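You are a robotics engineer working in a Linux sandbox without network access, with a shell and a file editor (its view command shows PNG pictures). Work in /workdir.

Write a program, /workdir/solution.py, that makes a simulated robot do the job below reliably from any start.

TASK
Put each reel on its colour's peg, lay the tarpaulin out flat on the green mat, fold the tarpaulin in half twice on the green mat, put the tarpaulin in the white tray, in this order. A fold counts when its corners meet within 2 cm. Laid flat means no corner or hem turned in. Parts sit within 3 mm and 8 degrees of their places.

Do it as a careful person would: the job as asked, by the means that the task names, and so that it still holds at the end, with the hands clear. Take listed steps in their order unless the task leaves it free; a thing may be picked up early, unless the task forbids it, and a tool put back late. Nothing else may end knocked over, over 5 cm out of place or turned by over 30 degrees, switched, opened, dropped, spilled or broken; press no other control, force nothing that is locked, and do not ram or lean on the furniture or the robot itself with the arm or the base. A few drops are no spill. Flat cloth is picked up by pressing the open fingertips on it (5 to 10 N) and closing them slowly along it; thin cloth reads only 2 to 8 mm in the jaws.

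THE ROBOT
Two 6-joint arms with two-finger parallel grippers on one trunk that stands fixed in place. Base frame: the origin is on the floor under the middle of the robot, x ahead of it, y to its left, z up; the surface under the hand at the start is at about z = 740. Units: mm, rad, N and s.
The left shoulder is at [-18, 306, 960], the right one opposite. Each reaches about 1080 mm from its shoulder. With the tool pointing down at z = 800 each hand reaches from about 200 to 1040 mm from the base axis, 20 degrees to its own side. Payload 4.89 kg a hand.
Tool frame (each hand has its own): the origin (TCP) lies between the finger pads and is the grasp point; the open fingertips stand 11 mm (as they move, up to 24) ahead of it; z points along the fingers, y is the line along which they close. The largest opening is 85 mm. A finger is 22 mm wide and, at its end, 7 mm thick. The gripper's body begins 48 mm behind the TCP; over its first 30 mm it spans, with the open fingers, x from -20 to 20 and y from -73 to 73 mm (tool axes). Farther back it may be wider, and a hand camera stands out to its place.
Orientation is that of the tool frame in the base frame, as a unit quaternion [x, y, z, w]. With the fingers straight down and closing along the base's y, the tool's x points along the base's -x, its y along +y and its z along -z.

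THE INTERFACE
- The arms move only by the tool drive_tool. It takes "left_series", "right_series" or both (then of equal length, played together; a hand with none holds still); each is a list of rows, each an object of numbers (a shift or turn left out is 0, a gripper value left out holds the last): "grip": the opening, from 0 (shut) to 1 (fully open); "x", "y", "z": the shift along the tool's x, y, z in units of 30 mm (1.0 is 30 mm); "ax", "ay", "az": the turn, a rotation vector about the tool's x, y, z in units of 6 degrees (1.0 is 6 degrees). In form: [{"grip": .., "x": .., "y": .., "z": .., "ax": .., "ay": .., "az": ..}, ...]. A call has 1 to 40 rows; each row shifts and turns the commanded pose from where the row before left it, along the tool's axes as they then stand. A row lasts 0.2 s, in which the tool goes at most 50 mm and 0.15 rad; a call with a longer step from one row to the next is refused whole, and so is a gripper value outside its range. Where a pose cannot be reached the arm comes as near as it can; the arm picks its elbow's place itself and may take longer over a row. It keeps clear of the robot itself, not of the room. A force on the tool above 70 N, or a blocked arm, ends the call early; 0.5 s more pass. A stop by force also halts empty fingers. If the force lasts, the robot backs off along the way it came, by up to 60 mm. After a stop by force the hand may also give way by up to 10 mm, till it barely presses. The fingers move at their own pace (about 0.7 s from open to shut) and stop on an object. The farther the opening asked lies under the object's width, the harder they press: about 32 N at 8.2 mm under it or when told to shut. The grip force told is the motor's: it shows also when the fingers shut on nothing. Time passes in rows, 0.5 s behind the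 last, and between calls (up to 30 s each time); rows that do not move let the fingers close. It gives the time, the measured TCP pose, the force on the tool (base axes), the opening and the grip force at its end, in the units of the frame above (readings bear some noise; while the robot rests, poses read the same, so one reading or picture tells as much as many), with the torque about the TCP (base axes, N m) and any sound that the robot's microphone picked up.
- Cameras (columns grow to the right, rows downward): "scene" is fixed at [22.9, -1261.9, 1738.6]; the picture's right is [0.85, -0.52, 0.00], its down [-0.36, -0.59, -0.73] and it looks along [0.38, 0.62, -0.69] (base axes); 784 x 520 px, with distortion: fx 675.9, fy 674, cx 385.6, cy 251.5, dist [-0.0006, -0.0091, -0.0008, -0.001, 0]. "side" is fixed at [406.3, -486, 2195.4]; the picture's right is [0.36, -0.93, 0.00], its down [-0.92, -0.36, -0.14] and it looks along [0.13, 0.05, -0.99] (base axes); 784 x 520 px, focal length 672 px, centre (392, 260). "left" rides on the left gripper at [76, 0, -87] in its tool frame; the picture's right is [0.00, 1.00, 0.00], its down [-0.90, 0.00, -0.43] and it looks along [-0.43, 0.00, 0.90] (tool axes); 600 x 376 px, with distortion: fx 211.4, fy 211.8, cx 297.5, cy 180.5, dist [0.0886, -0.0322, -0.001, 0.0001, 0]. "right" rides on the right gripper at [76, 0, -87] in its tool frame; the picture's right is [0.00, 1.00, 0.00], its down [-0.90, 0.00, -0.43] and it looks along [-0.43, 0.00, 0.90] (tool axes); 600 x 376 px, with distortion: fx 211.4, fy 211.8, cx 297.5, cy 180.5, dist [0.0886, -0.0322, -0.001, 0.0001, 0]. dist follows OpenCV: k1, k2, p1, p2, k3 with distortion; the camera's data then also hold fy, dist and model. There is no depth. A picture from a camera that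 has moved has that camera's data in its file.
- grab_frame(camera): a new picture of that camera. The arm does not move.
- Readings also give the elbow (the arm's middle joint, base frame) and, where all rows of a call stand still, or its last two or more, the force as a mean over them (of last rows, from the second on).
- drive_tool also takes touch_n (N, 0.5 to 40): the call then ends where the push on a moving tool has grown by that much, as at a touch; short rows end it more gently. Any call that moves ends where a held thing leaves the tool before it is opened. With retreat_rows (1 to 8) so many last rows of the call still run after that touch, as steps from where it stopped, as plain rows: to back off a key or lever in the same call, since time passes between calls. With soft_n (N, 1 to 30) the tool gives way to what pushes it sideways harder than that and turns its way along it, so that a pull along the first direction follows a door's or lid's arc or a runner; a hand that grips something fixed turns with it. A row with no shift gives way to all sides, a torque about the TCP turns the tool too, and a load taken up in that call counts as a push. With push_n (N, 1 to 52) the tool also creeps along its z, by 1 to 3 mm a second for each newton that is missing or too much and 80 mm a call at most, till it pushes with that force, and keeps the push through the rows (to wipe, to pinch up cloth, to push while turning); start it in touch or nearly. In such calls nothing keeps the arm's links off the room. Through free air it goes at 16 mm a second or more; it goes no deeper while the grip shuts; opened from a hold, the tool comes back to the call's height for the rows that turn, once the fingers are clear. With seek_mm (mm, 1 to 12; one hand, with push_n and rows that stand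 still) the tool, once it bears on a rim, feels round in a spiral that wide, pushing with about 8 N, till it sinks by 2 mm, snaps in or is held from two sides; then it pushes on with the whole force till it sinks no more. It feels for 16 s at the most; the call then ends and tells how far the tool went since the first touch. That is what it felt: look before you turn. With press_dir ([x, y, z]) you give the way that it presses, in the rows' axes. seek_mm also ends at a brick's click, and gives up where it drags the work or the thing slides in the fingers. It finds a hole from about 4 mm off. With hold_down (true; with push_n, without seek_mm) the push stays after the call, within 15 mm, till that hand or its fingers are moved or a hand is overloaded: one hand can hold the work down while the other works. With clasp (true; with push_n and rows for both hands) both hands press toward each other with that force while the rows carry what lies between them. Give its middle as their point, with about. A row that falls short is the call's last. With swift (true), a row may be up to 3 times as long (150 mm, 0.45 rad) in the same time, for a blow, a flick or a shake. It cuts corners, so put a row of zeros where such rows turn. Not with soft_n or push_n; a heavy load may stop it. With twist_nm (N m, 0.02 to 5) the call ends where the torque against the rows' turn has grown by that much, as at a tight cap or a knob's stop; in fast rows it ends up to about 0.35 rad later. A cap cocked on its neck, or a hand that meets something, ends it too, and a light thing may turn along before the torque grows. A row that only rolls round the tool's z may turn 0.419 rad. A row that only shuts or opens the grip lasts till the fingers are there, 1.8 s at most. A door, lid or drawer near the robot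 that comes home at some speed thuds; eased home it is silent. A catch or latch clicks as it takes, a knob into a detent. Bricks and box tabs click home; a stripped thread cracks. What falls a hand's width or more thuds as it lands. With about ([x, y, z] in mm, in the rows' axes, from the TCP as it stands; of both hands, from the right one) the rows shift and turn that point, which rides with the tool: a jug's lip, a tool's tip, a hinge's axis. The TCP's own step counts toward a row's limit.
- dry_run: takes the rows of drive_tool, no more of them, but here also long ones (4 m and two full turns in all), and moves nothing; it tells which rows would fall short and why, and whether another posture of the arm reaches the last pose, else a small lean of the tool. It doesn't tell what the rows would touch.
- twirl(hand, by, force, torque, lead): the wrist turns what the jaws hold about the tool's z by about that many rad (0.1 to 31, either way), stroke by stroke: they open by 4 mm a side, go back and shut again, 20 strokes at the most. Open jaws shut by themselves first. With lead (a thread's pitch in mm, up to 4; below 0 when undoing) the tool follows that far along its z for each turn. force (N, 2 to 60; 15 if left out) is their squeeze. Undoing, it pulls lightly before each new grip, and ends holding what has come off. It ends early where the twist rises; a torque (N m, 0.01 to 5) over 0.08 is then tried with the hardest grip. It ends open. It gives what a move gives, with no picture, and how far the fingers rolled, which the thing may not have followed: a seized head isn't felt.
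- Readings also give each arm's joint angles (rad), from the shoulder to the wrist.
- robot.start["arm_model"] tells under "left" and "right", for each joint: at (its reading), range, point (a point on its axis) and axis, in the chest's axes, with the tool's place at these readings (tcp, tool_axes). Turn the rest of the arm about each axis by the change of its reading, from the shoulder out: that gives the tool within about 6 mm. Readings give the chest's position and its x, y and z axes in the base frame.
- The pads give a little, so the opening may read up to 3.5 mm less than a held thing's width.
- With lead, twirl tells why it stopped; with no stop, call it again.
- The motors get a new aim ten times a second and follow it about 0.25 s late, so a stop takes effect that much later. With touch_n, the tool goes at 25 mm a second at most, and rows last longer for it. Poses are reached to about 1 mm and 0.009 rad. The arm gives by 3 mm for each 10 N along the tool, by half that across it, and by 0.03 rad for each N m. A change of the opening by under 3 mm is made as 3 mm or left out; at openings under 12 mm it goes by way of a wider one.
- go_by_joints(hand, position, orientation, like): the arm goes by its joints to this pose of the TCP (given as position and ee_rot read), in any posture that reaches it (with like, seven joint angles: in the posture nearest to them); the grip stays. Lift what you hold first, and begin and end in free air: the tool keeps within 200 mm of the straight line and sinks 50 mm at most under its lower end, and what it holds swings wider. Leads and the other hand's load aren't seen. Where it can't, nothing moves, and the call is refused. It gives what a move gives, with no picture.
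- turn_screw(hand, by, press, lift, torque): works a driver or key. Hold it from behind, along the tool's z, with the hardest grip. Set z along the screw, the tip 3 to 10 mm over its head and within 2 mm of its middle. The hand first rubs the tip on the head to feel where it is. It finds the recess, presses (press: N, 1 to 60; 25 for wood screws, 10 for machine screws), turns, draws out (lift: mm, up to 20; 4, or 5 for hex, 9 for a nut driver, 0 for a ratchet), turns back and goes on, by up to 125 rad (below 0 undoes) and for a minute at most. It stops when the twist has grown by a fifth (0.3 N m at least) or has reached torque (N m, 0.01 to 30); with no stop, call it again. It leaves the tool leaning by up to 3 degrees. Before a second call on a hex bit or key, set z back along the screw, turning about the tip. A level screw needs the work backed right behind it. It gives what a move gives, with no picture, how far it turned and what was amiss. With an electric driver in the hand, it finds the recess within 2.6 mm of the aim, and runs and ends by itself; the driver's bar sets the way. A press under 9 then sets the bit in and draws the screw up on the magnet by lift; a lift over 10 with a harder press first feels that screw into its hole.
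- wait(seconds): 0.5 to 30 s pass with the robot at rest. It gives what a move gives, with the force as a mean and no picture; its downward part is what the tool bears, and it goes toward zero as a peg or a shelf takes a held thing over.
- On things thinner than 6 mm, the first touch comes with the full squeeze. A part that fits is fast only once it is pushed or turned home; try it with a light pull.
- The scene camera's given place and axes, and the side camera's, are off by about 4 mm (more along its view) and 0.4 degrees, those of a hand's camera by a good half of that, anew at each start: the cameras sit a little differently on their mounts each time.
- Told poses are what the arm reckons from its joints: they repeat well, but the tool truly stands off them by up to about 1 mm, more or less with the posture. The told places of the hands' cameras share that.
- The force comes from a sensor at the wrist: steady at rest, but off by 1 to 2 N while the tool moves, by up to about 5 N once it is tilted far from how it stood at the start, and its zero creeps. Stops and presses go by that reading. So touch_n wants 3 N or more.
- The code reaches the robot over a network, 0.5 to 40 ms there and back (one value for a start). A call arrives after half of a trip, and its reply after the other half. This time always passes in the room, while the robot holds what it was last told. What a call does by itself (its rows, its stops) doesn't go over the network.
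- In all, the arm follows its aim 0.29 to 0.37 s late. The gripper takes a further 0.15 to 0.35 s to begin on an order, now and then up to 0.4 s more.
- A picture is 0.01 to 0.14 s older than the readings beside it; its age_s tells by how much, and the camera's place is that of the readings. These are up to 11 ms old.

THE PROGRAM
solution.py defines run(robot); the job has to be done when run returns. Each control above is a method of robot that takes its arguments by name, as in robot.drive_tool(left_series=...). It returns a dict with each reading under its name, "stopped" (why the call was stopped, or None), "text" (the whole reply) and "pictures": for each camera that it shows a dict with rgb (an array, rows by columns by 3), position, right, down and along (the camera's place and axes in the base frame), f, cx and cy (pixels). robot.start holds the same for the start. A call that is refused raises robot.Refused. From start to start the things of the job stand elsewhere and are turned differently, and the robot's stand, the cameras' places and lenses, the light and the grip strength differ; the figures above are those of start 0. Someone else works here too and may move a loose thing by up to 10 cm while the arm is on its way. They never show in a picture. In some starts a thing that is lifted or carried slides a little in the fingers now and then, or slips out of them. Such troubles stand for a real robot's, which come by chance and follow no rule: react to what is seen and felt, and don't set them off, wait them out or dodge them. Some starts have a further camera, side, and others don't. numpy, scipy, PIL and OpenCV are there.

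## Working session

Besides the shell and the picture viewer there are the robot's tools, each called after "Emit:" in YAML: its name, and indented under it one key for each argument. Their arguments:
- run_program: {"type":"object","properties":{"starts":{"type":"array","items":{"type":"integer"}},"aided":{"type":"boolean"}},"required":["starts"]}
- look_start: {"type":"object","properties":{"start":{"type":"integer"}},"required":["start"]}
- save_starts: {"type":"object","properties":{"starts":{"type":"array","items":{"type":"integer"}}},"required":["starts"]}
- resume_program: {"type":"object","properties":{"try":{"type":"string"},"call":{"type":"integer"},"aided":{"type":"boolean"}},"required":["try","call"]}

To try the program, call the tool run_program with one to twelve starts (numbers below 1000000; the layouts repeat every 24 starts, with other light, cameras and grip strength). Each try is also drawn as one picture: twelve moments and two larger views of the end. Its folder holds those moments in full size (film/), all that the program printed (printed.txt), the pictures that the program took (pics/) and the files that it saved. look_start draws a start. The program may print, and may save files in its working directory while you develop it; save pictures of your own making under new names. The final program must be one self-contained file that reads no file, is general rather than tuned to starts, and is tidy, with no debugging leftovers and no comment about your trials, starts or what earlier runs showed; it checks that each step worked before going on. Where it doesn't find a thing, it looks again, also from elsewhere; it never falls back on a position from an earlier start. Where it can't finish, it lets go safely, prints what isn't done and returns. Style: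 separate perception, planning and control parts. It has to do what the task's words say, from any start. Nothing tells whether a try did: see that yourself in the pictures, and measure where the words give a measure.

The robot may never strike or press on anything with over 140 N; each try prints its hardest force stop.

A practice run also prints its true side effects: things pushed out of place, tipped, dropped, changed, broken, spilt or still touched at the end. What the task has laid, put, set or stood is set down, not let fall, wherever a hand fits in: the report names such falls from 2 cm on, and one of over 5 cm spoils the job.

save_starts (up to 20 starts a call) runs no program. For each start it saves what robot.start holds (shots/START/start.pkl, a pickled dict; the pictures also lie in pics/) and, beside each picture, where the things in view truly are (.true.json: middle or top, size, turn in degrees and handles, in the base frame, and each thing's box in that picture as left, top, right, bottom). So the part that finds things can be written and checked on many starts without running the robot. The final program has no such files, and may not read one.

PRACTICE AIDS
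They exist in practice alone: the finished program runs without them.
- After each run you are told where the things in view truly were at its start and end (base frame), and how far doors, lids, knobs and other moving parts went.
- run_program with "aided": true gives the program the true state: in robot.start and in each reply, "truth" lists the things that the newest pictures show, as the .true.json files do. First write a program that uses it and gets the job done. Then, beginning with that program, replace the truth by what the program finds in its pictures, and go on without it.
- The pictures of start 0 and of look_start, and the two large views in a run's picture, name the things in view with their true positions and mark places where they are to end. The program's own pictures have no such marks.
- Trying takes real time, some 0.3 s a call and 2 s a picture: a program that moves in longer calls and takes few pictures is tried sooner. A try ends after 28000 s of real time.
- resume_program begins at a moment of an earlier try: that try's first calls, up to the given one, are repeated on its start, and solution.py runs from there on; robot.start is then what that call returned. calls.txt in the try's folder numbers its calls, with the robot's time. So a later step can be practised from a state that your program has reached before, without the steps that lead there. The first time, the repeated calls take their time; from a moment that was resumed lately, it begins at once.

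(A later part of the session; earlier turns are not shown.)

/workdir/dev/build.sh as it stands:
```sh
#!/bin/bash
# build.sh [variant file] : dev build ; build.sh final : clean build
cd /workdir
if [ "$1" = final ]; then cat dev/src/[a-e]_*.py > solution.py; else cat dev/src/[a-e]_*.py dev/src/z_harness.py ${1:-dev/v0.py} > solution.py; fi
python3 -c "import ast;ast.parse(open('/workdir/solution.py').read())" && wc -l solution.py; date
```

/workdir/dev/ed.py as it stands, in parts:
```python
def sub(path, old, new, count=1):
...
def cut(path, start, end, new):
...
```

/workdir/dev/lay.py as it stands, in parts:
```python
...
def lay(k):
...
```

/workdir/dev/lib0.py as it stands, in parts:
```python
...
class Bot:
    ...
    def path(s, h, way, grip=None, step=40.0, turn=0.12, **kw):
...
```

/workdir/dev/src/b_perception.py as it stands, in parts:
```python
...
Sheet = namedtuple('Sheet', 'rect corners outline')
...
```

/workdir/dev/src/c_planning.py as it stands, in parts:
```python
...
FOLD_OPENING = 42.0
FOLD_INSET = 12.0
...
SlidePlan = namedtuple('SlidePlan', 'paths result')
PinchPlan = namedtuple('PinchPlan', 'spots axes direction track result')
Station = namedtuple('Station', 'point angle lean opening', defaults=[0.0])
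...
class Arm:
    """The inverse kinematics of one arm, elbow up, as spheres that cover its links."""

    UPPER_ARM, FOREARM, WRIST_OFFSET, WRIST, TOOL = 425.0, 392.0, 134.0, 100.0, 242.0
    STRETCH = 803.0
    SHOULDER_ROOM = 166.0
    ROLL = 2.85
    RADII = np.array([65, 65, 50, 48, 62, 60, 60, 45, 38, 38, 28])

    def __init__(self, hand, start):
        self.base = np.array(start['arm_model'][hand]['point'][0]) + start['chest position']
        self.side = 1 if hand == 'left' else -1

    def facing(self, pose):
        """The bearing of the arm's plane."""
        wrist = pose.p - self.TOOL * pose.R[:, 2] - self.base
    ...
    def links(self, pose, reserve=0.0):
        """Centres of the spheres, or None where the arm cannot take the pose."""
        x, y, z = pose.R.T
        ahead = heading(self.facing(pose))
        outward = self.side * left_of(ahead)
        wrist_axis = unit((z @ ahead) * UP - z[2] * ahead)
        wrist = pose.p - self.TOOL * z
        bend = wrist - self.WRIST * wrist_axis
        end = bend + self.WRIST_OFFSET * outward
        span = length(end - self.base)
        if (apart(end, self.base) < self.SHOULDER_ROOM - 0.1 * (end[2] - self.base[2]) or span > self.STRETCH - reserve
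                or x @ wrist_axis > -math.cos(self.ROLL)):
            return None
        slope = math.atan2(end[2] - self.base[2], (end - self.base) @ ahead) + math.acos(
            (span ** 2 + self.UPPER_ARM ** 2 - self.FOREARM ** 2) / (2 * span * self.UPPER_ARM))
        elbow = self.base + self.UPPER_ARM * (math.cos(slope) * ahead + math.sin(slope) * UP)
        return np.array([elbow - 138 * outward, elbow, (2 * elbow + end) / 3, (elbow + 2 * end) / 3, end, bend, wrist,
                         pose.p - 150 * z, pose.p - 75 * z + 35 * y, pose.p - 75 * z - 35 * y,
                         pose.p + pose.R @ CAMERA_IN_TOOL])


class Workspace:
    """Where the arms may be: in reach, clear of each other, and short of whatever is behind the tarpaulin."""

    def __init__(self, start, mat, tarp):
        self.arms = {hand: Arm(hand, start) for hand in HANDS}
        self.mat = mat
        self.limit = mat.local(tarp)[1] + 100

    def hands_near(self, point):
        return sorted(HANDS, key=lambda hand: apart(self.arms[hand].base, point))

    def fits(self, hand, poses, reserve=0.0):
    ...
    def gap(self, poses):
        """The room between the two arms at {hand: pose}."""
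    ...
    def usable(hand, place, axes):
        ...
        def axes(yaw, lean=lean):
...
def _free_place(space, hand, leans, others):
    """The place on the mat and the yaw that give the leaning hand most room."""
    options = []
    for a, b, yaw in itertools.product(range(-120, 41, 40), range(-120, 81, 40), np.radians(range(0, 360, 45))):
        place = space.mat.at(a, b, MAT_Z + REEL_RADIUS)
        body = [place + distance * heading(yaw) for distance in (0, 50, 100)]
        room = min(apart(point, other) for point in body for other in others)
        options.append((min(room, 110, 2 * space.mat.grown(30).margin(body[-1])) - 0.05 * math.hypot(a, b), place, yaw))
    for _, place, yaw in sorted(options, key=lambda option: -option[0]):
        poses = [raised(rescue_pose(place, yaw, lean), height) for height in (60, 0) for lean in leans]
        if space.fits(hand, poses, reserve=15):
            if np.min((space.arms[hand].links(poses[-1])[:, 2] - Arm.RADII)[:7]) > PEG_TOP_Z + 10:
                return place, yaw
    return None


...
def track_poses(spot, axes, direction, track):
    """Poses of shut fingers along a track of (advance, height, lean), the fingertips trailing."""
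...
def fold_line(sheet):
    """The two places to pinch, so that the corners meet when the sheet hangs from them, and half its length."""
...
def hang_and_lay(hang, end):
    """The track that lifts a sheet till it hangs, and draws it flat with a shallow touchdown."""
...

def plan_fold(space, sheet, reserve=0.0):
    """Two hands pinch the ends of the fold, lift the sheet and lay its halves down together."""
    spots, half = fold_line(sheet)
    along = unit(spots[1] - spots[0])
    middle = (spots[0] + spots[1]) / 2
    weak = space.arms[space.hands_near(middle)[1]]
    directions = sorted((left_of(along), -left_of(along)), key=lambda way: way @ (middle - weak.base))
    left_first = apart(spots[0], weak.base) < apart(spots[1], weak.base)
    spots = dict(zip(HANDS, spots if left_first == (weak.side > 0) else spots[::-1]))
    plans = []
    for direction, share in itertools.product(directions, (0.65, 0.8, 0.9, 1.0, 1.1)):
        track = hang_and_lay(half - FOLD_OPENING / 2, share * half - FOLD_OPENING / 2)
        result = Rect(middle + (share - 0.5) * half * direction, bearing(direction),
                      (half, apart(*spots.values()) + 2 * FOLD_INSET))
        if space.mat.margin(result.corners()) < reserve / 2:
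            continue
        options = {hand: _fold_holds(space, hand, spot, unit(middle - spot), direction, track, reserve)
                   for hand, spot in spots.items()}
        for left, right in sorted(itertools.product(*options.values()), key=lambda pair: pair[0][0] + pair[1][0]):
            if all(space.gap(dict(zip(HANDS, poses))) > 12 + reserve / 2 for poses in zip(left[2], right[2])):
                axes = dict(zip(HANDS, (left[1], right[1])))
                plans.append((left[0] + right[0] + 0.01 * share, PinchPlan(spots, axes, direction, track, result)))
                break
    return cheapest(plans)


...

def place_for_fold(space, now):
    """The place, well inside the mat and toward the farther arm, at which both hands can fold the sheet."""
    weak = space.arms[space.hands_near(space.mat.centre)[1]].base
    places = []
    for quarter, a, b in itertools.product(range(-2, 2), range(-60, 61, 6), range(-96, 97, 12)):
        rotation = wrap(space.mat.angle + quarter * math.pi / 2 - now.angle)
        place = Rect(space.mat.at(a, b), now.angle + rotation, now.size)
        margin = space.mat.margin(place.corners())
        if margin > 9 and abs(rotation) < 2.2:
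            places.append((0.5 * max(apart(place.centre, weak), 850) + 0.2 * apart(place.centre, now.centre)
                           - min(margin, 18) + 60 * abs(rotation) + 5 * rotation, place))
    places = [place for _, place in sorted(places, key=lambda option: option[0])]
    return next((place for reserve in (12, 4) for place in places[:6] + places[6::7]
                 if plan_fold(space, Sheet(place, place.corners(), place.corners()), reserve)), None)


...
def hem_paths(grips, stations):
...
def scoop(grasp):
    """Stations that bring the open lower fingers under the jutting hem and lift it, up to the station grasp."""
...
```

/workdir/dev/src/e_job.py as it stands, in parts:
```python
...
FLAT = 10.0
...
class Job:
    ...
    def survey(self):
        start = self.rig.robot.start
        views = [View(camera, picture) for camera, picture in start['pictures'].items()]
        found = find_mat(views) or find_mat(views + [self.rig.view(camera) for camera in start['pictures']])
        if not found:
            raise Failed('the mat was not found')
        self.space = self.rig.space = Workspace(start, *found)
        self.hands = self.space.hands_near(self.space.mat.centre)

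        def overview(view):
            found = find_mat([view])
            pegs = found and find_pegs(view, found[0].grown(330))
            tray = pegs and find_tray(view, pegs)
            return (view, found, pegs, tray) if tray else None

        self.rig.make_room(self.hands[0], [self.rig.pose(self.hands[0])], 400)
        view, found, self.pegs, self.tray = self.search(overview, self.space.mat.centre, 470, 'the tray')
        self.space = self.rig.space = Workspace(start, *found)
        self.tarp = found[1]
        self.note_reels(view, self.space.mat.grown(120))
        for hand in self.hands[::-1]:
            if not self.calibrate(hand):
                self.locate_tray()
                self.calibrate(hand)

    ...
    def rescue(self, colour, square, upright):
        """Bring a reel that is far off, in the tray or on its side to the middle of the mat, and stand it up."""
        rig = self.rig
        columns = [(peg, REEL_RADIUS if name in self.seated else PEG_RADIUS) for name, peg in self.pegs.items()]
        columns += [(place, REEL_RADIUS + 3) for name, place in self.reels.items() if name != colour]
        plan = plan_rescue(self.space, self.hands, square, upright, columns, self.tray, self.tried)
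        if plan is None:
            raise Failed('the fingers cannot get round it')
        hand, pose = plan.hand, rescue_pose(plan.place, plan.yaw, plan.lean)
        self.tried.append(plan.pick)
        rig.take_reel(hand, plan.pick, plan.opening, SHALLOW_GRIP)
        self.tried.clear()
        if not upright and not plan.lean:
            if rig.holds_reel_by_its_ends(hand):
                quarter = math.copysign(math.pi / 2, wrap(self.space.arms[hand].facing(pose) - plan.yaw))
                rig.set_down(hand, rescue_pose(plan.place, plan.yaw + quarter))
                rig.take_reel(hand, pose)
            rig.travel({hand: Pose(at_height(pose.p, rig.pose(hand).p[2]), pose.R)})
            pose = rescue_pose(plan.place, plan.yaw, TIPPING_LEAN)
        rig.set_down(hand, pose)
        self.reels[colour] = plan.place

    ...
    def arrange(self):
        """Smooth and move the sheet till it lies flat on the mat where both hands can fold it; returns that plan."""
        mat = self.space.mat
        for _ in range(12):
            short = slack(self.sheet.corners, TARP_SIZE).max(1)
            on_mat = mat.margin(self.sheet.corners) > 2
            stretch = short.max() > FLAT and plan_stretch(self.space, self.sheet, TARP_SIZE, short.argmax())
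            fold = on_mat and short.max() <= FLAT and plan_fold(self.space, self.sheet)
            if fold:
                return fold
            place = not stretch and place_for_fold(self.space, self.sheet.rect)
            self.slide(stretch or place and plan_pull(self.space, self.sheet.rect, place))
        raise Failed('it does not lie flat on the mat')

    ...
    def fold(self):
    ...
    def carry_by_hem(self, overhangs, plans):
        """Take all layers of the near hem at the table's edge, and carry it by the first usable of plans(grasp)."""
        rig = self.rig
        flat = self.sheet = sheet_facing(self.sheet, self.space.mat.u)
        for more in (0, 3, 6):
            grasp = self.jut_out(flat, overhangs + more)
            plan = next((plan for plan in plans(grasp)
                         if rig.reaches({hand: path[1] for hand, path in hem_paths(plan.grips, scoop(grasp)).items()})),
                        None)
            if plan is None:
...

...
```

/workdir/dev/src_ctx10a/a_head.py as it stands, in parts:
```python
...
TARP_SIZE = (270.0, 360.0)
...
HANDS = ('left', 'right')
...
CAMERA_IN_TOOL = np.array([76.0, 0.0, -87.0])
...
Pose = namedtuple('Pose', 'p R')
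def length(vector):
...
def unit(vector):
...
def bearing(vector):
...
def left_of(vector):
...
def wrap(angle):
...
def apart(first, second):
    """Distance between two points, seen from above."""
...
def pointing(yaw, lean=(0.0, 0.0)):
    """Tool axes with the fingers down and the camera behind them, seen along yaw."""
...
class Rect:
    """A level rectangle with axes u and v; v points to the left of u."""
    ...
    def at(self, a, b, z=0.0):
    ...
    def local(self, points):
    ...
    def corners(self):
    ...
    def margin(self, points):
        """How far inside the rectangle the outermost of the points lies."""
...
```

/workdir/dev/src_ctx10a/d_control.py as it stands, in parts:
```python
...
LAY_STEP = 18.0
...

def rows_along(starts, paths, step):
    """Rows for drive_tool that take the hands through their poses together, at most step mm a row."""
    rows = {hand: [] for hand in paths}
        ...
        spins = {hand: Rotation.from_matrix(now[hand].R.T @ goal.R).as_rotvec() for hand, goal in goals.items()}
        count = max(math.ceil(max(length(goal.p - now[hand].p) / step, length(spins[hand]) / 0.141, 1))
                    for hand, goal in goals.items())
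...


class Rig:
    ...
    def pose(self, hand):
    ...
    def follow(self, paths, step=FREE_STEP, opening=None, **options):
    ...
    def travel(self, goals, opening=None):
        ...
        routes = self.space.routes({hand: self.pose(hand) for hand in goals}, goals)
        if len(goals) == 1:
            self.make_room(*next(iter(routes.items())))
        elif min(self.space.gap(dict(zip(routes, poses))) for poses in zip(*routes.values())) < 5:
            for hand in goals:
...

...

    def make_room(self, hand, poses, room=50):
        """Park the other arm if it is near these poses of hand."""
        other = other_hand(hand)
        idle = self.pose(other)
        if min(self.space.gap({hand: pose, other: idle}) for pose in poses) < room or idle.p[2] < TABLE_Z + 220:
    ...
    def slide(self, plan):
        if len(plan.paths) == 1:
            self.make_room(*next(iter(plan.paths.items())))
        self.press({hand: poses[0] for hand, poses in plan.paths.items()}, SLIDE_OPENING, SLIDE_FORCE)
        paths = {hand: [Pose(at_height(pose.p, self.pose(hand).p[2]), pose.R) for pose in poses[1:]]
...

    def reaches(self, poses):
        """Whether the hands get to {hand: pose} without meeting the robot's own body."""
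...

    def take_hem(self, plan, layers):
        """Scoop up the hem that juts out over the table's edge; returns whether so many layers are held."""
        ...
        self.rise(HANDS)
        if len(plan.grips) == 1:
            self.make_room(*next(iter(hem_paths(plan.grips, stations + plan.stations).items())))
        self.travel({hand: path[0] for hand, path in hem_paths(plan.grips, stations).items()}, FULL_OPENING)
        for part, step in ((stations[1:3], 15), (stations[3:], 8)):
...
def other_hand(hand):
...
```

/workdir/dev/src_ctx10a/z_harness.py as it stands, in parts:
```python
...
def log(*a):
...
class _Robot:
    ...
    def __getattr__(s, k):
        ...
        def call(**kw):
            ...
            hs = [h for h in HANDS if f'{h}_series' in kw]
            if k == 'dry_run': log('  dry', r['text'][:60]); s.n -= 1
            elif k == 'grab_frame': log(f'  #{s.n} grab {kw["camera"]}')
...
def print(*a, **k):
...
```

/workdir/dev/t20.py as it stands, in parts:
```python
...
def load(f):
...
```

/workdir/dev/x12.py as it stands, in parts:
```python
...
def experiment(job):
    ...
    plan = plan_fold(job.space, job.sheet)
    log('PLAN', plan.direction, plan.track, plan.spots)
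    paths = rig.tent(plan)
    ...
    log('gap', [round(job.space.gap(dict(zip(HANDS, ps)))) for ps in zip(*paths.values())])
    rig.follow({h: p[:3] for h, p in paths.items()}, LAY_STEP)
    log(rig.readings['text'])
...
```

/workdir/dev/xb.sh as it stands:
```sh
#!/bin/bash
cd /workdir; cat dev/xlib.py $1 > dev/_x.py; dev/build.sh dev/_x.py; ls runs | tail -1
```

```bash
cd /workdir && cat runs/047_start960/log.txt | cut -c1-900
```

```text
LAYOUT 0 {} 01:52:06
PLAN [0.7 0.7 0. ] [(0, 50.0, 0), (0, 181.29457616725736, 0), (-94.45891523345148, 177.29457616725736, 0), (-76.45891523345148, 163.29457616725736, 0), (-32.45891523345148, 145.29457616725736, 0), (3.541084766548522, 121.29457616725736, 0), (124.83566093380588, 7.0, 0.5)] {'left': array([ 537.3, -338.2,  743. ]), 'right': array([ 715.2, -511.8,  743. ])}
  #1 t163.9 r7 3 rows {} ('l', [526.5, -327.2, 810.7], [-0.4, 1.0, -0.8], 1.9) ('r', [710.0, -506.4, 813.5], [0.5, -0.1, 0.1], 2.5) 
  #2 t164.8 r11 1 rows {} ('l', [525.9, -326.9, 811.5], [0.5, 1.2, -1.0], 1.9) ('r', [710.5, -508.0, 813.7], [0.1, -0.2, -0.3], 2.5) 
  #3 t165.6 r14 1 rows {} ('l', [525.5, -325.7, 810.3], [0.6, 0.9, -0.2], 1.9) ('r', [711.8, -507.3, 813.4], [-1.1, 0.3, -0.2], 2.5) 
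  #4 t166.5 r18 1 rows {} ('l', [524.2, -325.5, 811.4], [2.2, -0.2, -0.3], 1.9) ('r', [711.7, -508.2, 813.5], [-1.7, 1.8, -0.4], 2.5) 
  #5 t167.3 r21 1 rows {} ('l', [524.0, -324.8, 810.1], [3.3, -1.8, -0.4], 1.9) ('r', [712.4, -509.0, 813.0], [-3.2, 3.0, -0.8], 2.5) 
TAUT 4.0 [ 3.3 -1.8 -0.4] [-3.2  3.  -0.8]
  dry every row is in reach
every row is in reach
  dry left hand would fall short: row 5 (row 5: the arm would meet
left hand would fall short: row 5 (row 5: the arm would meet the other arm; short by 34.0 mm and 0.0 rad; another posture of the arm reaches the last pose)
  dry right hand would fall short: row 12 (row 12: the arm would m
right hand would fall short: row 12 (row 12: the arm would meet the other arm; short by 11.0 mm and 0.035 rad; no clear posture reaches the last pose from here; it does with the tool turned by [0.192, -0.175, 0.0] rad about the base axes)
left [True, True, True, True, True, True]
right [True, True, True, True, True, True]
gap [140, 119, 129, 139, 142, 152]
  #6 t171.2 r37 16 rows {} ('l', [471.0, -379.6, 929.0], [2.4, -1.3, -0.5], 1.9) ('r', [659.2, -563.1, 930.7], [-3.3, 2.1, 0.6], 2.5) 
clock: 171.2
left_position: [471.0, -379.6, 929.0]
left_ee_rot: [0.37, 0.912, -0.063, 0.165]
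left_force: [2.4, -1.3, -0.5]
left_torque: [-0.19, -0.02, -0.05]
left_opening: 1.9
left_grasp_force: 37.8
left_joint angles: [0.967, 0.911, 0.0, 0.913, 2.173, 1.646, 0.183]
left_elbow: [245.0, 138.9, 1220.0]
right_position: [659.2, -563.1, 930.7]
right_ee_rot: [0.377, 0.926, 0.0, 0.006]
right_force: [-3.3, 2.1, 0.6]
right_torque: [0.08, -0.04, 0.03]
right_opening: 2.5
right_grasp_force: 37.8
right_joint angles: [-0.456, 0.368, 0.0, 1.695, 2.073, 1.569, 0.318]
right_elbow: [200.0, -481.2, 1357.0]
left joints allow a turn about the tool's z of: [3.142, -2.793]
right joints allow a turn about the tool's z of: [2.618, -3.316]
chest position: [-0.1, 0.2, 960.0]
chest axes: [[1.0, 0.0, 0.0], [0.0, 1.0, -0.0001], [0.0, 0.0001, 1.0]]
  #7 t175.2 r56 16 rows {} ('l', [618.5, -227.8, 769.5], [4.3, -3.7, 1.6], 1.9) ('r', [808.3, -411.6, 771.3], [-3.8, 3.8, 0.3], 2.5) 
clock: 175.2
left_position: [618.5, -227.8, 769.5]
left_ee_rot: [0.314, 0.901, -0.29, 0.069]
left_force: [4.3, -3.7, 1.6]
left_torque: [0.16, 0.02, -0.07]
left_opening: 1.9
left_grasp_force: 37.3
left_joint angles: [0.553, 1.0, 0.0, 1.262, 2.557, 1.031, -0.035]
left_elbow: [361.0, 225.9, 1189.0]
right_position: [808.3, -411.6, 771.3]
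right_ee_rot: [0.364, 0.899, -0.228, -0.09]
right_force: [-3.8, 3.8, 0.3]
right_torque: [0.06, 0.0, -0.04]
right_opening: 2.5
right_grasp_force: 38.2
right_joint angles: [-0.052, 1.045, 0.0, 0.932, 1.639, 1.939, 0.782]
right_elbow: [428.0, -432.0, 1173.1]
left joints allow a turn about the tool's z of: [2.967, -2.967]
right joints allow a turn about the tool's z of: [2.269, -3.84]
chest position: [0.0, 0.2, 960.0]
chest axes: [[1.0, 0.0002, -0.0001], [-0.0002, 1.0, -0.0001], [0.0001, 0.0001, 1.0]]
{'left': array([ 618.8, -227.3,  769.9]), 'right': array([ 808.3, -411.8,  771.3])}
  #8 grab scene
TARP end [[697, -553, 743], [701, -538, 743], [507, -358, 743], [508, -362, 745]] top 762.0 open 0.5 {'01': [-4, -15, 0], '23': [-1, 4, -2]} MAX 15.5
END 01:53:03 175.2
```

```bash
cd /workdir && python3 - <<'EOF'
s=open('dev/x12.py').read()
s=s.replace("    log('PLAN'","    plan = plan._replace(direction=-plan.direction, track=hang_and_lay(161.3, 143.1))\n    log('PLAN'")
s=s.replace("rig.follow({h: p[:3] for h, p in paths.items()}, LAY_STEP)","rig.follow({h: p[:2] for h, p in paths.items()}, LAY_STEP)").replace("p[3:]","p[2:]")
open('dev/x12.py','w').write(s)
EOF
bash dev/xb.sh dev/x12.py
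```

```text
1997 solution.py
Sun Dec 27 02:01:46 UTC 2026
047_start960
```

Emit:
resume_program:
  try: "046_start960"
  call: 91
  aided: true

```text
start 960: the program ran to its end; ended at 174 s after 11 calls; force stops 0; side effects: tarp is still touched; picture: runs/048_start960/film.png
truly, at the start (base frame, mm): red strap reel middle [610.0, -623.0, 755.0], turned -151.0 degrees; yellow strap reel middle [541.0, -532.0, 755.0], turned -167.0 degrees; green strap reel middle [606.0, -323.0, 755.0], turned -153.0 degrees; black strap reel middle [485.0, -445.0, 755.0], turned 73.0 degrees; tarpaulin middle [882.0, -227.0, 741.0], its own corners [[1109.0, -261.0, 745.0], [856.0, -9.0, 743.0], [664.0, -189.0, 745.0], [917.0, -445.0, 741.0]], 100% lying open; green mat top [636.0, -438.0, 742.0], turned -135.0 degrees; white tray top [430.0, -706.0, 745.0], turned -135.0 degrees; white tray middle [403.0, -679.0, 758.0], turned -135.0 degrees; spare servo middle [232.0, -733.0, 750.0], turned -127.0 degrees; bearing packet middle [308.0, -810.0, 749.0], turned -141.0 degrees
truly, at the end (base frame, mm): red strap reel middle [367.0, -539.0, 758.0], turned -151.0 degrees; yellow strap reel middle [332.0, -574.0, 758.0], turned -168.0 degrees; green strap reel middle [298.0, -608.0, 758.0], turned -153.0 degrees; black strap reel middle [264.0, -643.0, 758.0], turned 72.0 degrees; tarpaulin middle [598.0, -451.0, 754.0], its own corners [[757.0, -491.0, 745.0], [750.0, -489.0, 745.0], [565.0, -296.0, 746.0], [560.0, -308.0, 743.0]], 46% lying open; green mat top [636.0, -438.0, 742.0], turned -135.0 degrees; white tray top [430.0, -706.0, 745.0], turned -135.0 degrees; white tray middle [404.0, -679.0, 758.0], turned -135.0 degrees;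 bearing packet middle [308.0, -810.0, 749.0], turned -141.0 degrees; spare servo middle [232.0, -733.0, 750.0], turned -127.0 degrees
```

```bash
cd /workdir && cat runs/048_start960/log.txt | cut -c1-900
```

```text
LAYOUT 0 {} 02:02:38
PLAN [-0.7 -0.7 -0. ] [(0, 50.0, 0), (0, 181.3, 0), (-76.20000000000002, 177.3, 0), (-58.20000000000002, 163.3, 0), (-14.200000000000017, 145.3, 0), (21.799999999999983, 121.30000000000001, 0), (143.1, 7.0, 0.5)] {'left': array([ 537.3, -338.2,  743. ]), 'right': array([ 715.2, -511.8,  743. ])}
  #1 t163.9 r8 3 rows {} ('l', [526.6, -327.3, 810.8], [-0.1, 1.2, -0.7], 1.9) ('r', [710.0, -506.5, 813.1], [0.3, 0.2, 0.0], 2.5) 
  #2 t164.8 r12 1 rows {} ('l', [525.8, -327.0, 811.3], [0.5, 1.2, -0.6], 1.9) ('r', [710.9, -507.2, 813.4], [0.0, 0.3, -0.1], 2.5) 
  #3 t165.6 r16 1 rows {} ('l', [525.5, -326.0, 811.2], [0.8, 0.2, -0.1], 1.9) ('r', [711.1, -508.6, 813.3], [-0.6, 0.2, 0.3], 2.5) 
  #4 t166.5 r20 1 rows {} ('l', [524.0, -325.4, 810.5], [1.7, -0.5, -0.2], 1.9) ('r', [711.6, -508.6, 813.2], [-1.7, 1.4, 0.1], 2.5) 
  #5 t167.3 r25 1 rows {} ('l', [524.0, -324.6, 810.1], [2.7, -1.5, -0.8], 1.9) ('r', [712.5, -508.5, 812.7], [-2.8, 2.3, 0.2], 2.5) 
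TAUT 4.0 [ 2.7 -1.5 -0.8] [-2.8  2.3  0.2]
  dry left hand would fall short: row 11, 12 (row 11: the arm woul
left hand would fall short: row 11, 12 (row 11: the arm would meet the other arm; short by 15.0 mm and 0.035 rad; no clear posture reaches the last pose from here; it does with the tool turned by [-0.157, -0.157, -0.122] rad about the base axes)
right hand would fall short: row 11, 12 (row 11: the arm would meet the other arm; short by 6.0 mm and 0.017 rad; another posture of the arm reaches the last pose)
  dry left hand would fall short: row 12 (row 12: the arm would me
left hand would fall short: row 12 (row 12: the arm would meet the other arm; short by 12.0 mm and 0.035 rad; no clear posture reaches the last pose from here; it does with the tool turned by [-0.157, -0.157, -0.122] rad about the base axes)
  dry every row is in reach
every row is in reach
left [True, True, True, True, True, True]
right [True, True, True, True, True, True]
gap [140, 148, 146, 143, 140, 129]
  #6 t170.6 r41 13 rows {} ('l', [577.3, -270.0, 943.6], [2.1, -1.8, -0.6], 1.9) ('r', [765.4, -453.7, 944.5], [-2.6, 2.0, 0.3], 2.5) 
clock: 170.6
left_position: [577.3, -270.0, 943.6]
left_ee_rot: [0.368, 0.912, -0.068, 0.166]
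left_force: [2.1, -1.8, -0.6]
left_torque: [-0.13, -0.05, -0.03]
left_opening: 1.9
left_grasp_force: 37.8
left_joint angles: [0.771, 0.789, 0.0, 1.105, 2.251, 1.573, 0.005]
left_elbow: [270.9, 205.0, 1258.9]
right_position: [765.4, -453.7, 944.5]
right_ee_rot: [0.376, 0.926, 0.0, 0.006]
right_force: [-2.6, 2.0, 0.3]
right_torque: [0.08, 0.03, 0.0]
right_opening: 2.5
right_grasp_force: 38.0
right_joint angles: [-0.239, 0.553, 0.0, 1.374, 1.937, 1.573, 0.534]
right_elbow: [278.1, -465.9, 1321.9]
left joints allow a turn about the tool's z of: [2.967, -2.967]
right joints allow a turn about the tool's z of: [2.443, -3.491]
chest position: [0.0, 0.1, 960.0]
chest axes: [[1.0, 0.0001, -0.0001], [-0.0001, 1.0, 0.0], [0.0001, 0.0, 1.0]]
  #7 t174.3 r57 18 rows {} ('l', [447.8, -401.7, 808.9], [2.8, -2.2, -1.4], 1.9) ('r', [632.6, -591.2, 806.8], [-3.8, 3.2, 0.5], 2.5) 
clock: 174.3
left_position: [447.8, -401.7, 808.9]
left_ee_rot: [0.393, 0.887, 0.085, 0.226]
left_force: [2.8, -2.2, -1.4]
left_torque: [-0.27, -0.18, -0.12]
left_opening: 1.9
left_grasp_force: 38.1
left_joint angles: [1.089, 1.145, 0.0, 0.789, 2.197, 1.984, 0.201]
left_elbow: [233.1, 74.2, 1135.9]
left hand out of reach, approached as far as the arm can: row 15 (row 15: the arm would meet the other arm; short by 7.0 mm and 0.017 rad)
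right_position: [632.6, -591.2, 806.8]
right_ee_rot: [0.369, 0.913, 0.159, 0.067]
right_force: [-3.8, 3.2, 0.5]
right_torque: [0.11, 0.1, 0.08]
right_opening: 2.5
right_grasp_force: 37.7
right_joint angles: [-0.66, 0.492, 0.0, 1.969, 2.506, 1.225, 0.117]
right_elbow: [223.0, -538.1, 1335.1]
left joints allow a turn about the tool's z of: [3.142, -2.793]
right joints allow a turn about the tool's z of: [2.793, -3.142]
chest position: [-0.2, -0.0, 960.0]
chest axes: [[1.0, -0.0002, 0.0001], [0.0002, 1.0, 0.0001], [-0.0001, -0.0001, 1.0]]
{'left': array([ 416.5, -434.6,  769.9]), 'right': array([ 604.9, -620.2,  771.2])}
  #8 grab scene
TARP end [[757, -491, 745], [750, -489, 745], [565, -296, 746], [560, -308, 743]] top 799.0 open 0.46 {'01': [7, -2, 0], '23': [5, 12, 3]} MAX 13.3
END 02:03:37 174.3
```

```bash
cd /workdir && cp -r dev/src dev/src_ctx11a && cat dev/ed.py dev/lay.py dev/lp.py; cat dev/build.sh; ls dev
```

```text
def sub(path, old, new, count=1):
    s=open(path).read(); assert old in s, (path, old[:60]); open(path,'w').write(s.replace(old,new,count))
def cut(path, start, end, new):
    s=open(path).read(); i=s.index(start); j=s.index(end,i) if end else len(s); open(path,'w').write(s[:i]+new+s[j:])
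A,B,C,D,E,Z=['/workdir/dev/src/'+n for n in ('a_head.py','b_perception.py','c_planning.py','d_control.py','e_job.py','z_harness.py')]
exec(open('/workdir/dev/lp.py').read())
np.set_printoptions(precision=2,suppress=True,linewidth=200)
def lay(k):
    T={}
    for f in glob.glob(f'shots/{k}/pics/*true.json'):
        for t in json.load(open(f))['things']: T.setdefault(t['name'],t)
    mat=Rect(T['green mat']['top'],math.radians(T['green mat']['yaw']+90),MAT_SIZE)
    s=pickle.load(open(f'shots/{k}/start.pkl','rb')); return mat,Workspace(s,mat,mat.at(0,312))
def why(space,hand,pose):
    arm=space.arms[hand]
    x,y,z=pose.R.T
    ahead=heading(arm.facing(pose)); outward=arm.side*left_of(ahead)
    wa=unit((z@ahead)*UP-z[2]*ahead); wrist=pose.p-arm.TOOL*z; bend=wrist-arm.WRIST*wa; end=bend+arm.WRIST_OFFSET*outward
    span=length(end-arm.base); roll=math.acos(np.clip(-(x@wa),-1,1))
    l=arm.links(pose,-13)
    wall=None if l is None else np.max(space.mat.local(l)[:,1]+Arm.RADII)-space.limit
    return round(span), round(roll,2), None if wall is None else round(wall)
import sys,pickle,json,glob,time,os
exec(''.join(open(f).read() for f in sorted(glob.glob('/workdir/dev/src/[a-e]_*.py'))))
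np.set_printoptions(precision=2,suppress=True,linewidth=200)
def pic(f):
    f=f.replace('.png',''); d=json.load(open(f+'.json')); d['rgb']=cv2.imread(f+'.png')[:,:,::-1].copy()
    return View(f.split('_')[-1],d)
def show(ims,cols=None,name='dev/o.jpg'):
    ims=[np.uint8(np.clip(i if i.ndim==3 else np.repeat(i[...,None],3,2),0,1)*255)[:,:,::-1] for i in map(np.float32,ims)]
    h=max(i.shape[0] for i in ims); w=max(i.shape[1] for i in ims)
    ims=[cv2.copyMakeBorder(i,0,h-i.shape[0]+2,0,w-i.shape[1]+2,0) for i in ims]; cols=cols or len(ims)
    while len(ims)%cols: ims.append(np.zeros_like(ims[0]))
    cv2.imwrite('/workdir/'+name,np.vstack([np.hstack(ims[i:i+cols]) for i in range(0,len(ims),cols)]),[1,92])
#!/bin/bash
# build.sh [variant file] : dev build ; build.sh final : clean build
cd /workdir
if [ "$1" = final ]; then cat dev/src/[a-e]_*.py > solution.py; else cat dev/src/[a-e]_*.py dev/src/z_harness.py ${1:-dev/v0.py} > solution.py; fi
python3 -c "import ast;ast.parse(open('/workdir/solution.py').read())" && wc -l solution.py; date
_x.py
build.sh
cam0.py
crop.py
dr.sh
dry_rows.pkl
e1.py
e10.py
e2.py
e3.py
e4.py
e5.py
e6.py
e7.py
e8.py
e9.py
ed.py
last.sh
lay.py
lg.sh
lib0.py
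lp.py
m2.sh
m_scene0.jpg
m_scene1.jpg
m_side0.jpg
m_side1.jpg
mo.py
mont.py
o.jpg
o2.jpg
sheets.py
show.sh
skew.py
sm.py
src
src_bak1
src_ctx10a
src_ctx11a
src_ctx5
src_ctx6
src_ctx7
src_ctx9a
summ.py
t1.py
t10.py
t11.py
t12.py
t13.py
t14.py
t15.py
t16.py
t17.py
t18.py
t19.py
t2.py
t20.py
t21.py
t22.py
t23.py
t24.py
t25.py
t26.py
t27.py
t28.py
t29.py
t3.py
t4.py
t5.py
t6.py
t7.py
t8.py
t9.py
tents.py
v0.py
v1.py
v2.py
v3.py
v4.py
x1.py
x10.py
x11.py
x12.py
x2.py
x3.py
x4.py
x5.py
x6.py
x7.py
x8.py
x9.py
xb.sh
xlib.py
zoom.py
```

```bash
cd /workdir && cat > dev/t30.py <<'EOF'
exec(open('/workdir/dev/lay.py').read())
mat,space=lay(0)
P={'left':Pose(np.array([447.8,-401.7,808.9]),Rotation.from_quat([0.393,0.887,0.085,0.226]).as_matrix()),
   'right':Pose(np.array([632.6,-591.2,806.8]),Rotation.from_quat([0.369,0.913,0.159,0.067]).as_matrix())}
L={h:space.arms[h].links(P[h]) for h in HANDS}
print(L['left'],L['right'],space.gap(P))
s=pickle.load(open('shots/0/start.pkl','rb'))
print({k:np.array(v).round(2) for k,v in s['arm_model']['right'].items()})
b=space.arms['right'].base; off=L['right'][0]-L['right'][1]
for t in np.linspace(0,1,7):
    p=b+off+t*(L['right'][1]-b)
    d=np.linalg.norm(L['left']-p,axis=1)-Arm.RADII
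    print(t,p,d.argmin(),d.min())
EOF
python3 dev/t30.py
```

```text
[[ 116.76   13.09 1136.16]
 [ 239.08   76.98 1136.16]
 [ 295.6   -31.22 1089.57]
 [ 352.13 -139.43 1042.99]
 [ 408.65 -247.63  996.4 ]
 [ 289.88 -309.68  996.4 ]
 [ 334.55 -395.2  1022.67]
 [ 377.61 -397.67  941.4 ]
 [ 435.77 -376.01  886.65]
 [ 389.64 -423.36  863.65]
 [ 362.34 -343.43  860.35]] [[ 303.15 -434.07 1334.64]
 [ 218.6  -543.14 1334.64]
 [ 283.57 -593.5  1233.07]
 [ 348.54 -643.87 1131.5 ]
 [ 413.52 -694.23 1029.94]
 [ 495.61 -588.32 1029.94]
 [ 574.57 -649.52 1034.38]
 [ 596.63 -627.35  947.86]
 [ 637.46 -585.58  889.23]
 [ 591.77 -632.97  865.43]
 [ 557.13 -559.31  888.24]] 131.56942568457833Traceback (most recent call last):
  File "/workdir/dev/t30.py", line 8, in <module>
    print({k:np.array(v).round(2) for k,v in s['arm_model']['right'].items()})
             ~~~~~~~~~~~~~~~~~^^^
numpy._core._exceptions._UFuncOutputCastingError: Cannot cast ufunc 'multiply' output from dtype('float64') to dtype('bool') with casting rule 'same_kind'
```

```bash
cd /workdir && sed -i 's/^print({k:np.array(v).round.*$/print(s["arm_model"]["right"])/; s/^print(L.*//' dev/t30.py && python3 dev/t30.py
```

```text
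{'at': [-0.74944, -0.07121, 0.0, 2.0354, 1.96454, 1.57062, -0.74927], 'range': [[-2.96706, 2.96706], [-1.65806, 1.95477], [0.0, 0.0], [0.03491, 2.86234], [-1.15192, 4.76475], [-2.96706, 2.96706], [-3.05433, 3.05433]], 'point': [[60.0, -420.0, 0.0], [154.0, -319.0, 0.0], [154.0, -319.0, 0.0], [42.6, -394.3, 423.9], [307.7, -640.9, 273.7], [394.2, -548.0, 273.7], [467.4, -616.1, 173.7]], 'axis': [[0.0, 0.0, 1.0], [0.6812, 0.7321, 0.0], [0.0, 0.0, 0.0], [0.6812, 0.7321, 0.0], [-0.6812, -0.7321, 0.0], [-0.7321, 0.6812, -0.0004], [0.0004, -0.0002, -1.0]], 'slides': [False, False, False, False, False, False, False], 'tcp': [467.5, -616.1, 31.7], 'tool_axes': [[-1.0, 0.0002, -0.0004], [0.0002, 1.0, -0.0002], [0.0004, -0.0002, -1.0]]}
0.0 [ 144.55 -311.13  960.  ] 5 89.83010840685043
0.16666666666666666 [ 170.98 -331.62 1022.44] 5 63.68007924266297
0.3333333333333333 [ 197.41 -352.11 1084.88] 5 74.83020744609288
0.5 [ 223.85 -372.6  1147.32] 6 108.24079052699747
0.6666666666666666 [ 250.28 -393.09 1209.76] 6 145.2070858616689
0.8333333333333333 [ 276.71 -413.58 1272.2 ] 6 196.80664866928544
1.0 [ 303.15 -434.07 1334.64] 6 255.9494955461766
```

```bash
cd /workdir && python3 - <<'EOF'
exec(open('dev/ed.py').read())
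sub(C,"RADII = np.array([65, 65, 50, 48, 62, 60, 60, 45, 38, 38, 28])","RADII = np.array([64, 55, 55, 65, 65, 50, 48, 62, 60, 60, 45, 38, 38, 28])")
cut(C,"        return np.array([elbow - 138 * outward,","\n\nclass Workspace",
"""        upper_arm = [self.base + share * (elbow - self.base) - 138 * outward for share in (0.15, 0.45, 0.72, 1)]
        return np.array([*upper_arm, elbow, (2 * elbow + end) / 3, (elbow + 2 * end) / 3, end, bend, wrist,
                         pose.p - 150 * z, pose.p - 75 * z + 35 * y, pose.p - 75 * z - 35 * y,
                         pose.p + pose.R @ CAMERA_IN_TOOL])
""")
sub(C,"- Arm.RADII)[:7])","- Arm.RADII)[:-4])")
EOF
cat > dev/t31.py <<'EOF'
exec(open('/workdir/dev/lay.py').read())
mat,space=lay(0)
P={'left':Pose(np.array([447.8,-401.7,808.9]),Rotation.from_quat([0.393,0.887,0.085,0.226]).as_matrix()),
   'right':Pose(np.array([632.6,-591.2,806.8]),Rotation.from_quat([0.369,0.913,0.159,0.067]).as_matrix())}
print(space.gap(P))
for k in range(24):
    mat,space=lay(k)
    now=Rect(mat.at(0,330),mat.angle+math.pi/2,TARP_SIZE)
    t=time.time(); place=place_for_fold(space,now)
    p=plan_fold(space,Sheet(place,place.corners(),place.corners()))
    paths={h:track_poses(p.spots[h],p.axes[h],p.direction,p.track) for h in HANDS}
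    print(k, mat.local(place.centre), round(math.degrees(wrap(bearing(p.direction)-mat.angle))), round(p.track[-1][0]), [round(space.gap(dict(zip(HANDS,q)))) for q in zip(*paths.values())], round(time.time()-t,1))
EOF
python3 dev/t31.py
```

```text
0.7414503677310478
0 [-18.  12.] 90 96 [94, 94, 73, 86, 89, 92, 118] 0.6
1 [-12.   0.] -90 123 [29, 29, 28, 28, 28, 29, 39] 0.3
2 [-12.   0.] -90 177 [26, 26, 26, 26, 27, 28, 43] 0.3
3 [-12.   0.] -90 177 [26, 26, 26, 26, 27, 28, 43] 0.3
4 [-12.   0.] -90 177 [63, 47, 34, 42, 58, 71, 91] 0.3
5 [-12.   0.] -90 177 [39, 35, 23, 30, 39, 40, 54] 0.3
6 [-12.   0.] -90 177 [15, 15, 15, 15, 16, 16, 27] 0.3
7 [-12.   0.] -90 123 [29, 29, 28, 28, 28, 29, 39] 0.3
8 [0. 0.] -90 96 [30, 30, 26, 26, 28, 29, 51] 0.4
9 [-12.   0.] -90 96 [16, 16, 13, 13, 14, 15, 31] 0.4
10 [-12.   0.] -90 123 [27, 27, 26, 26, 27, 27, 43] 0.3
11 [-18. -12.] -90 159 [32, 32, 29, 31, 32, 33, 38] 0.4
12 [-12.   0.] -90 177 [26, 26, 26, 26, 27, 28, 43] 0.3
13 [-12.   0.] -90 96 [27, 27, 26, 26, 26, 27, 42] 0.3
14 [0. 0.] -90 96 [30, 30, 26, 26, 28, 29, 51] 0.4
15 [-12.   0.] -90 177 [26, 26, 26, 26, 27, 28, 43] 0.3
16 [-12.   0.] -90 96 [16, 16, 13, 13, 14, 15, 31] 0.4
17 [-12.   0.] -90 177 [39, 35, 23, 30, 39, 40, 54] 0.3
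18 [-12.   0.] -90 96 [16, 16, 13, 13, 14, 15, 31] 0.4
19 [0. 0.] -90 96 [30, 30, 26, 26, 28, 29, 51] 0.4
20 [-12.   0.] -90 123 [27, 27, 26, 26, 27, 27, 43] 0.3
21 [-12.   0.] -90 123 [27, 27, 26, 26, 27, 27, 43] 0.3
22 [-12.   0.] -90 96 [27, 27, 26, 26, 26, 27, 42] 0.3
23 [-18. -12.] -90 159 [32, 32, 29, 31, 32, 33, 38] 0.4
```

```bash
cd /workdir && python3 - <<'EOF'
exec(open('dev/ed.py').read())
sub(D,'''def rows_along(starts, paths, step):
    """Rows for drive_tool that take the hands through their poses together, at most step mm a row."""''',
'''def rows_along(starts, paths, step, swing=0.141):
    """Rows for drive_tool that take the hands through their poses together, at most step mm and swing rad a row."""''')
sub(D,"length(spins[hand]) / 0.141, 1))","length(spins[hand]) / swing, 1))")
cut(D,"    def reaches(self, poses):","    def take_hem",'''    def reaches(self, paths):
        """Whether the hands can keep to the paths, once they are at their beginnings, without meeting the robot."""
        now = {hand: self.pose(hand) for hand in paths}
        routes = self.space.routes(now, {hand: path[0] for hand, path in paths.items()})
        rows = rows_along(now, {hand: routes[hand] + path[1:] for hand, path in paths.items()}, math.inf, math.inf)
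        text = self.robot.dry_run(**{f'{hand}_series': part for hand, part in rows.items()})['text']
        short = [int(numbers.split()[-1]) for numbers in re.findall(r'short: row ([\\d, ]*\\d)', text)]
        return max(short, default=0) < len(next(iter(routes.values())))

''')
sub(D,'''        if len(goals) == 1:
            self.make_room(*next(iter(routes.items())))
        elif min(self.space.gap(dict(zip(routes, poses))) for poses in zip(*routes.values())) < 5:''',
'''        self.make_room(routes)
        if len(goals) == 2 and min(self.space.gap(dict(zip(routes, poses))) for poses in zip(*routes.values())) < 5:''')
cut(D,"    def make_room(self, hand, poses, room=50):","        idle = self.pose(other)",'''    def make_room(self, paths, room=50):
        """If only one hand has a path, park the other arm unless it leaves that much room."""
        if len(paths) == 2:
            return
        (hand, poses), = paths.items()
        other = other_hand(hand)
''')
sub(D,'''        if len(plan.paths) == 1:
            self.make_room(*next(iter(plan.paths.items())))
''','''        self.make_room(plan.paths)
''')
sub(D,'''        if len(plan.grips) == 1:
            self.make_room(*next(iter(hem_paths(plan.grips, stations + plan.stations).items())))
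''','')
sub(E,"self.rig.make_room(self.hands[0], [self.rig.pose(self.hands[0])], 400)","self.rig.make_room({self.hands[0]: [self.rig.pose(self.hands[0])]}, 400)")
cut(E,"            plan = next((plan for plan in plans(grasp)","            if plan is None:","""            plan = next(filter(usable, plans(grasp)), None)
""")
sub(E,'''        rig = self.rig
        flat = self.sheet = sheet_facing''','''        def usable(plan):
            paths = hem_paths(plan.grips, scoop(plan.grasp) + plan.stations)
            rig.make_room(paths)
            return rig.reaches(paths)

        rig = self.rig
        flat = self.sheet = sheet_facing''')
# fold plans
sub(C,"PinchPlan = namedtuple('PinchPlan', 'spots axes direction track result')","PinchPlan = namedtuple('PinchPlan', 'spots axes direction track paths result')")
cut(C,"def plan_fold(space","def place_for_fold",'''def fold_plans(space, sheet, reserve=0.0):
    """The ways, best first, in which two hands pinch the fold's ends, lift the sheet and lay its halves down."""
    spots, half = fold_line(sheet)
    along = unit(spots[1] - spots[0])
    middle = (spots[0] + spots[1]) / 2
    weak = space.arms[space.hands_near(middle)[1]]
    directions = sorted((left_of(along), -left_of(along)), key=lambda way: way @ (middle - weak.base))
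    left_first = apart(spots[0], weak.base) < apart(spots[1], weak.base)
    spots = dict(zip(HANDS, spots if left_first == (weak.side > 0) else spots[::-1]))
    plans = []
    for direction, share in itertools.product(directions, (0.65, 0.8, 0.9, 1.0, 1.1)):
        track = hang_and_lay(half - FOLD_OPENING / 2, share * half - FOLD_OPENING / 2)
        result = Rect(middle + (share - 0.5) * half * direction, bearing(direction),
                      (half, apart(*spots.values()) + 2 * FOLD_INSET))
        if space.mat.margin(result.corners()) < reserve / 2:
            continue
        options = {hand: _fold_holds(space, hand, spot, unit(middle - spot), direction, track, reserve)
                   for hand, spot in spots.items()}
        for left, right in sorted(itertools.product(*options.values()), key=lambda pair: pair[0][0] + pair[1][0]):
            costs, axes, paths = (dict(zip(HANDS, pair)) for pair in zip(left, right))
            if all(space.gap(dict(zip(HANDS, poses))) > 12 + reserve / 2 for poses in zip(*paths.values())):
                plan = PinchPlan(spots, axes, direction, track, paths, result)
                plans.append((sum(costs.values()) + 0.01 * share, plan))
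                break
    return [plan for _, plan in sorted(plans, key=lambda option: option[0])]


def _fold_holds(space, hand, spot, inward, direction, track, reserve):
    """The ways (cost, axes, poses) in which one hand can follow the track, leaning along the fold."""
    holds = []
    for flip, lean in itertools.product((0, 1), np.arange(-0.3, 0.51, 0.05)):
        axes = pointing(bearing(inward) + flip * math.pi, lean * inward)
        poses = track_poses(spot, axes, direction, [(0, 0, 0), track[1], track[2], track[-1]])
        if space.fits(hand, poses, reserve):
            holds.append((lean ** 2 + 0.01 * flip, axes, poses))
    return holds


''')
sub(C,"if plan_fold(space, Sheet(","if fold_plans(space, Sheet(")
sub(E,'''            fold = on_mat and short.max() <= FLAT and plan_fold(self.space, self.sheet)
            if fold:
                return fold
''','''            for fold in fold_plans(self.space, self.sheet) if on_mat and short.max() <= FLAT else ():
                if self.rig.reaches(fold.paths):
                    return fold
''')
sub(Z,"log('  dry', r['text'][:60])","log('  dry', r['text'][:150].replace('\\n', ' | '))")
EOF
sed -i 's/p=plan_fold(space,Sheet(place,place.corners(),place.corners()))/p=fold_plans(space,Sheet(place,place.corners(),place.corners()))[0]/' dev/t31.py; python3 dev/t31.py | head -5; grep -n "plan_fold" dev/src/*; cat dev/x9.py
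```

```text
0.7414503677310478
0 [-18.  12.] 90 96 [94, 94, 73, 86, 89, 92, 118] 0.6
1 [-12.   0.] -90 123 [29, 29, 28, 28, 28, 29, 39] 0.3
2 [-12.   0.] -90 177 [26, 26, 26, 26, 27, 28, 43] 0.3
3 [-12.   0.] -90 177 [26, 26, 26, 26, 27, 28, 43] 0.3
PARENT = '034'
DEFAULTS = {}
PARAMS = {}
def _cs(rig, r, paths):
    rig.view('scene'); _tarp(rig.robot, 'carry')
_after(Rig, 'carry', _cs)
_kt = Rig.keeps_to
def _kt2(rig, paths, step):
    if len(paths) == 2 or step != LAY_STEP: return _kt(rig, paths, step)
    (h, p), = paths.items()
    for i in range(0, len(p), 4):
        r = _kt(rig, {h: p[i:i + 4]}, step); rig.view('scene'); _tarp(rig.robot, 'carry')
    return r
Rig.keeps_to = _kt2
def experiment(job):
    job.measure(Rect((620.4, -457.6), math.radians(40.6), (181.5, 273.3)))
    job.open_side = -job.space.mat.v; job.lower_shift = -job.space.mat.u
    job.fold_again()
    job.stow()
```

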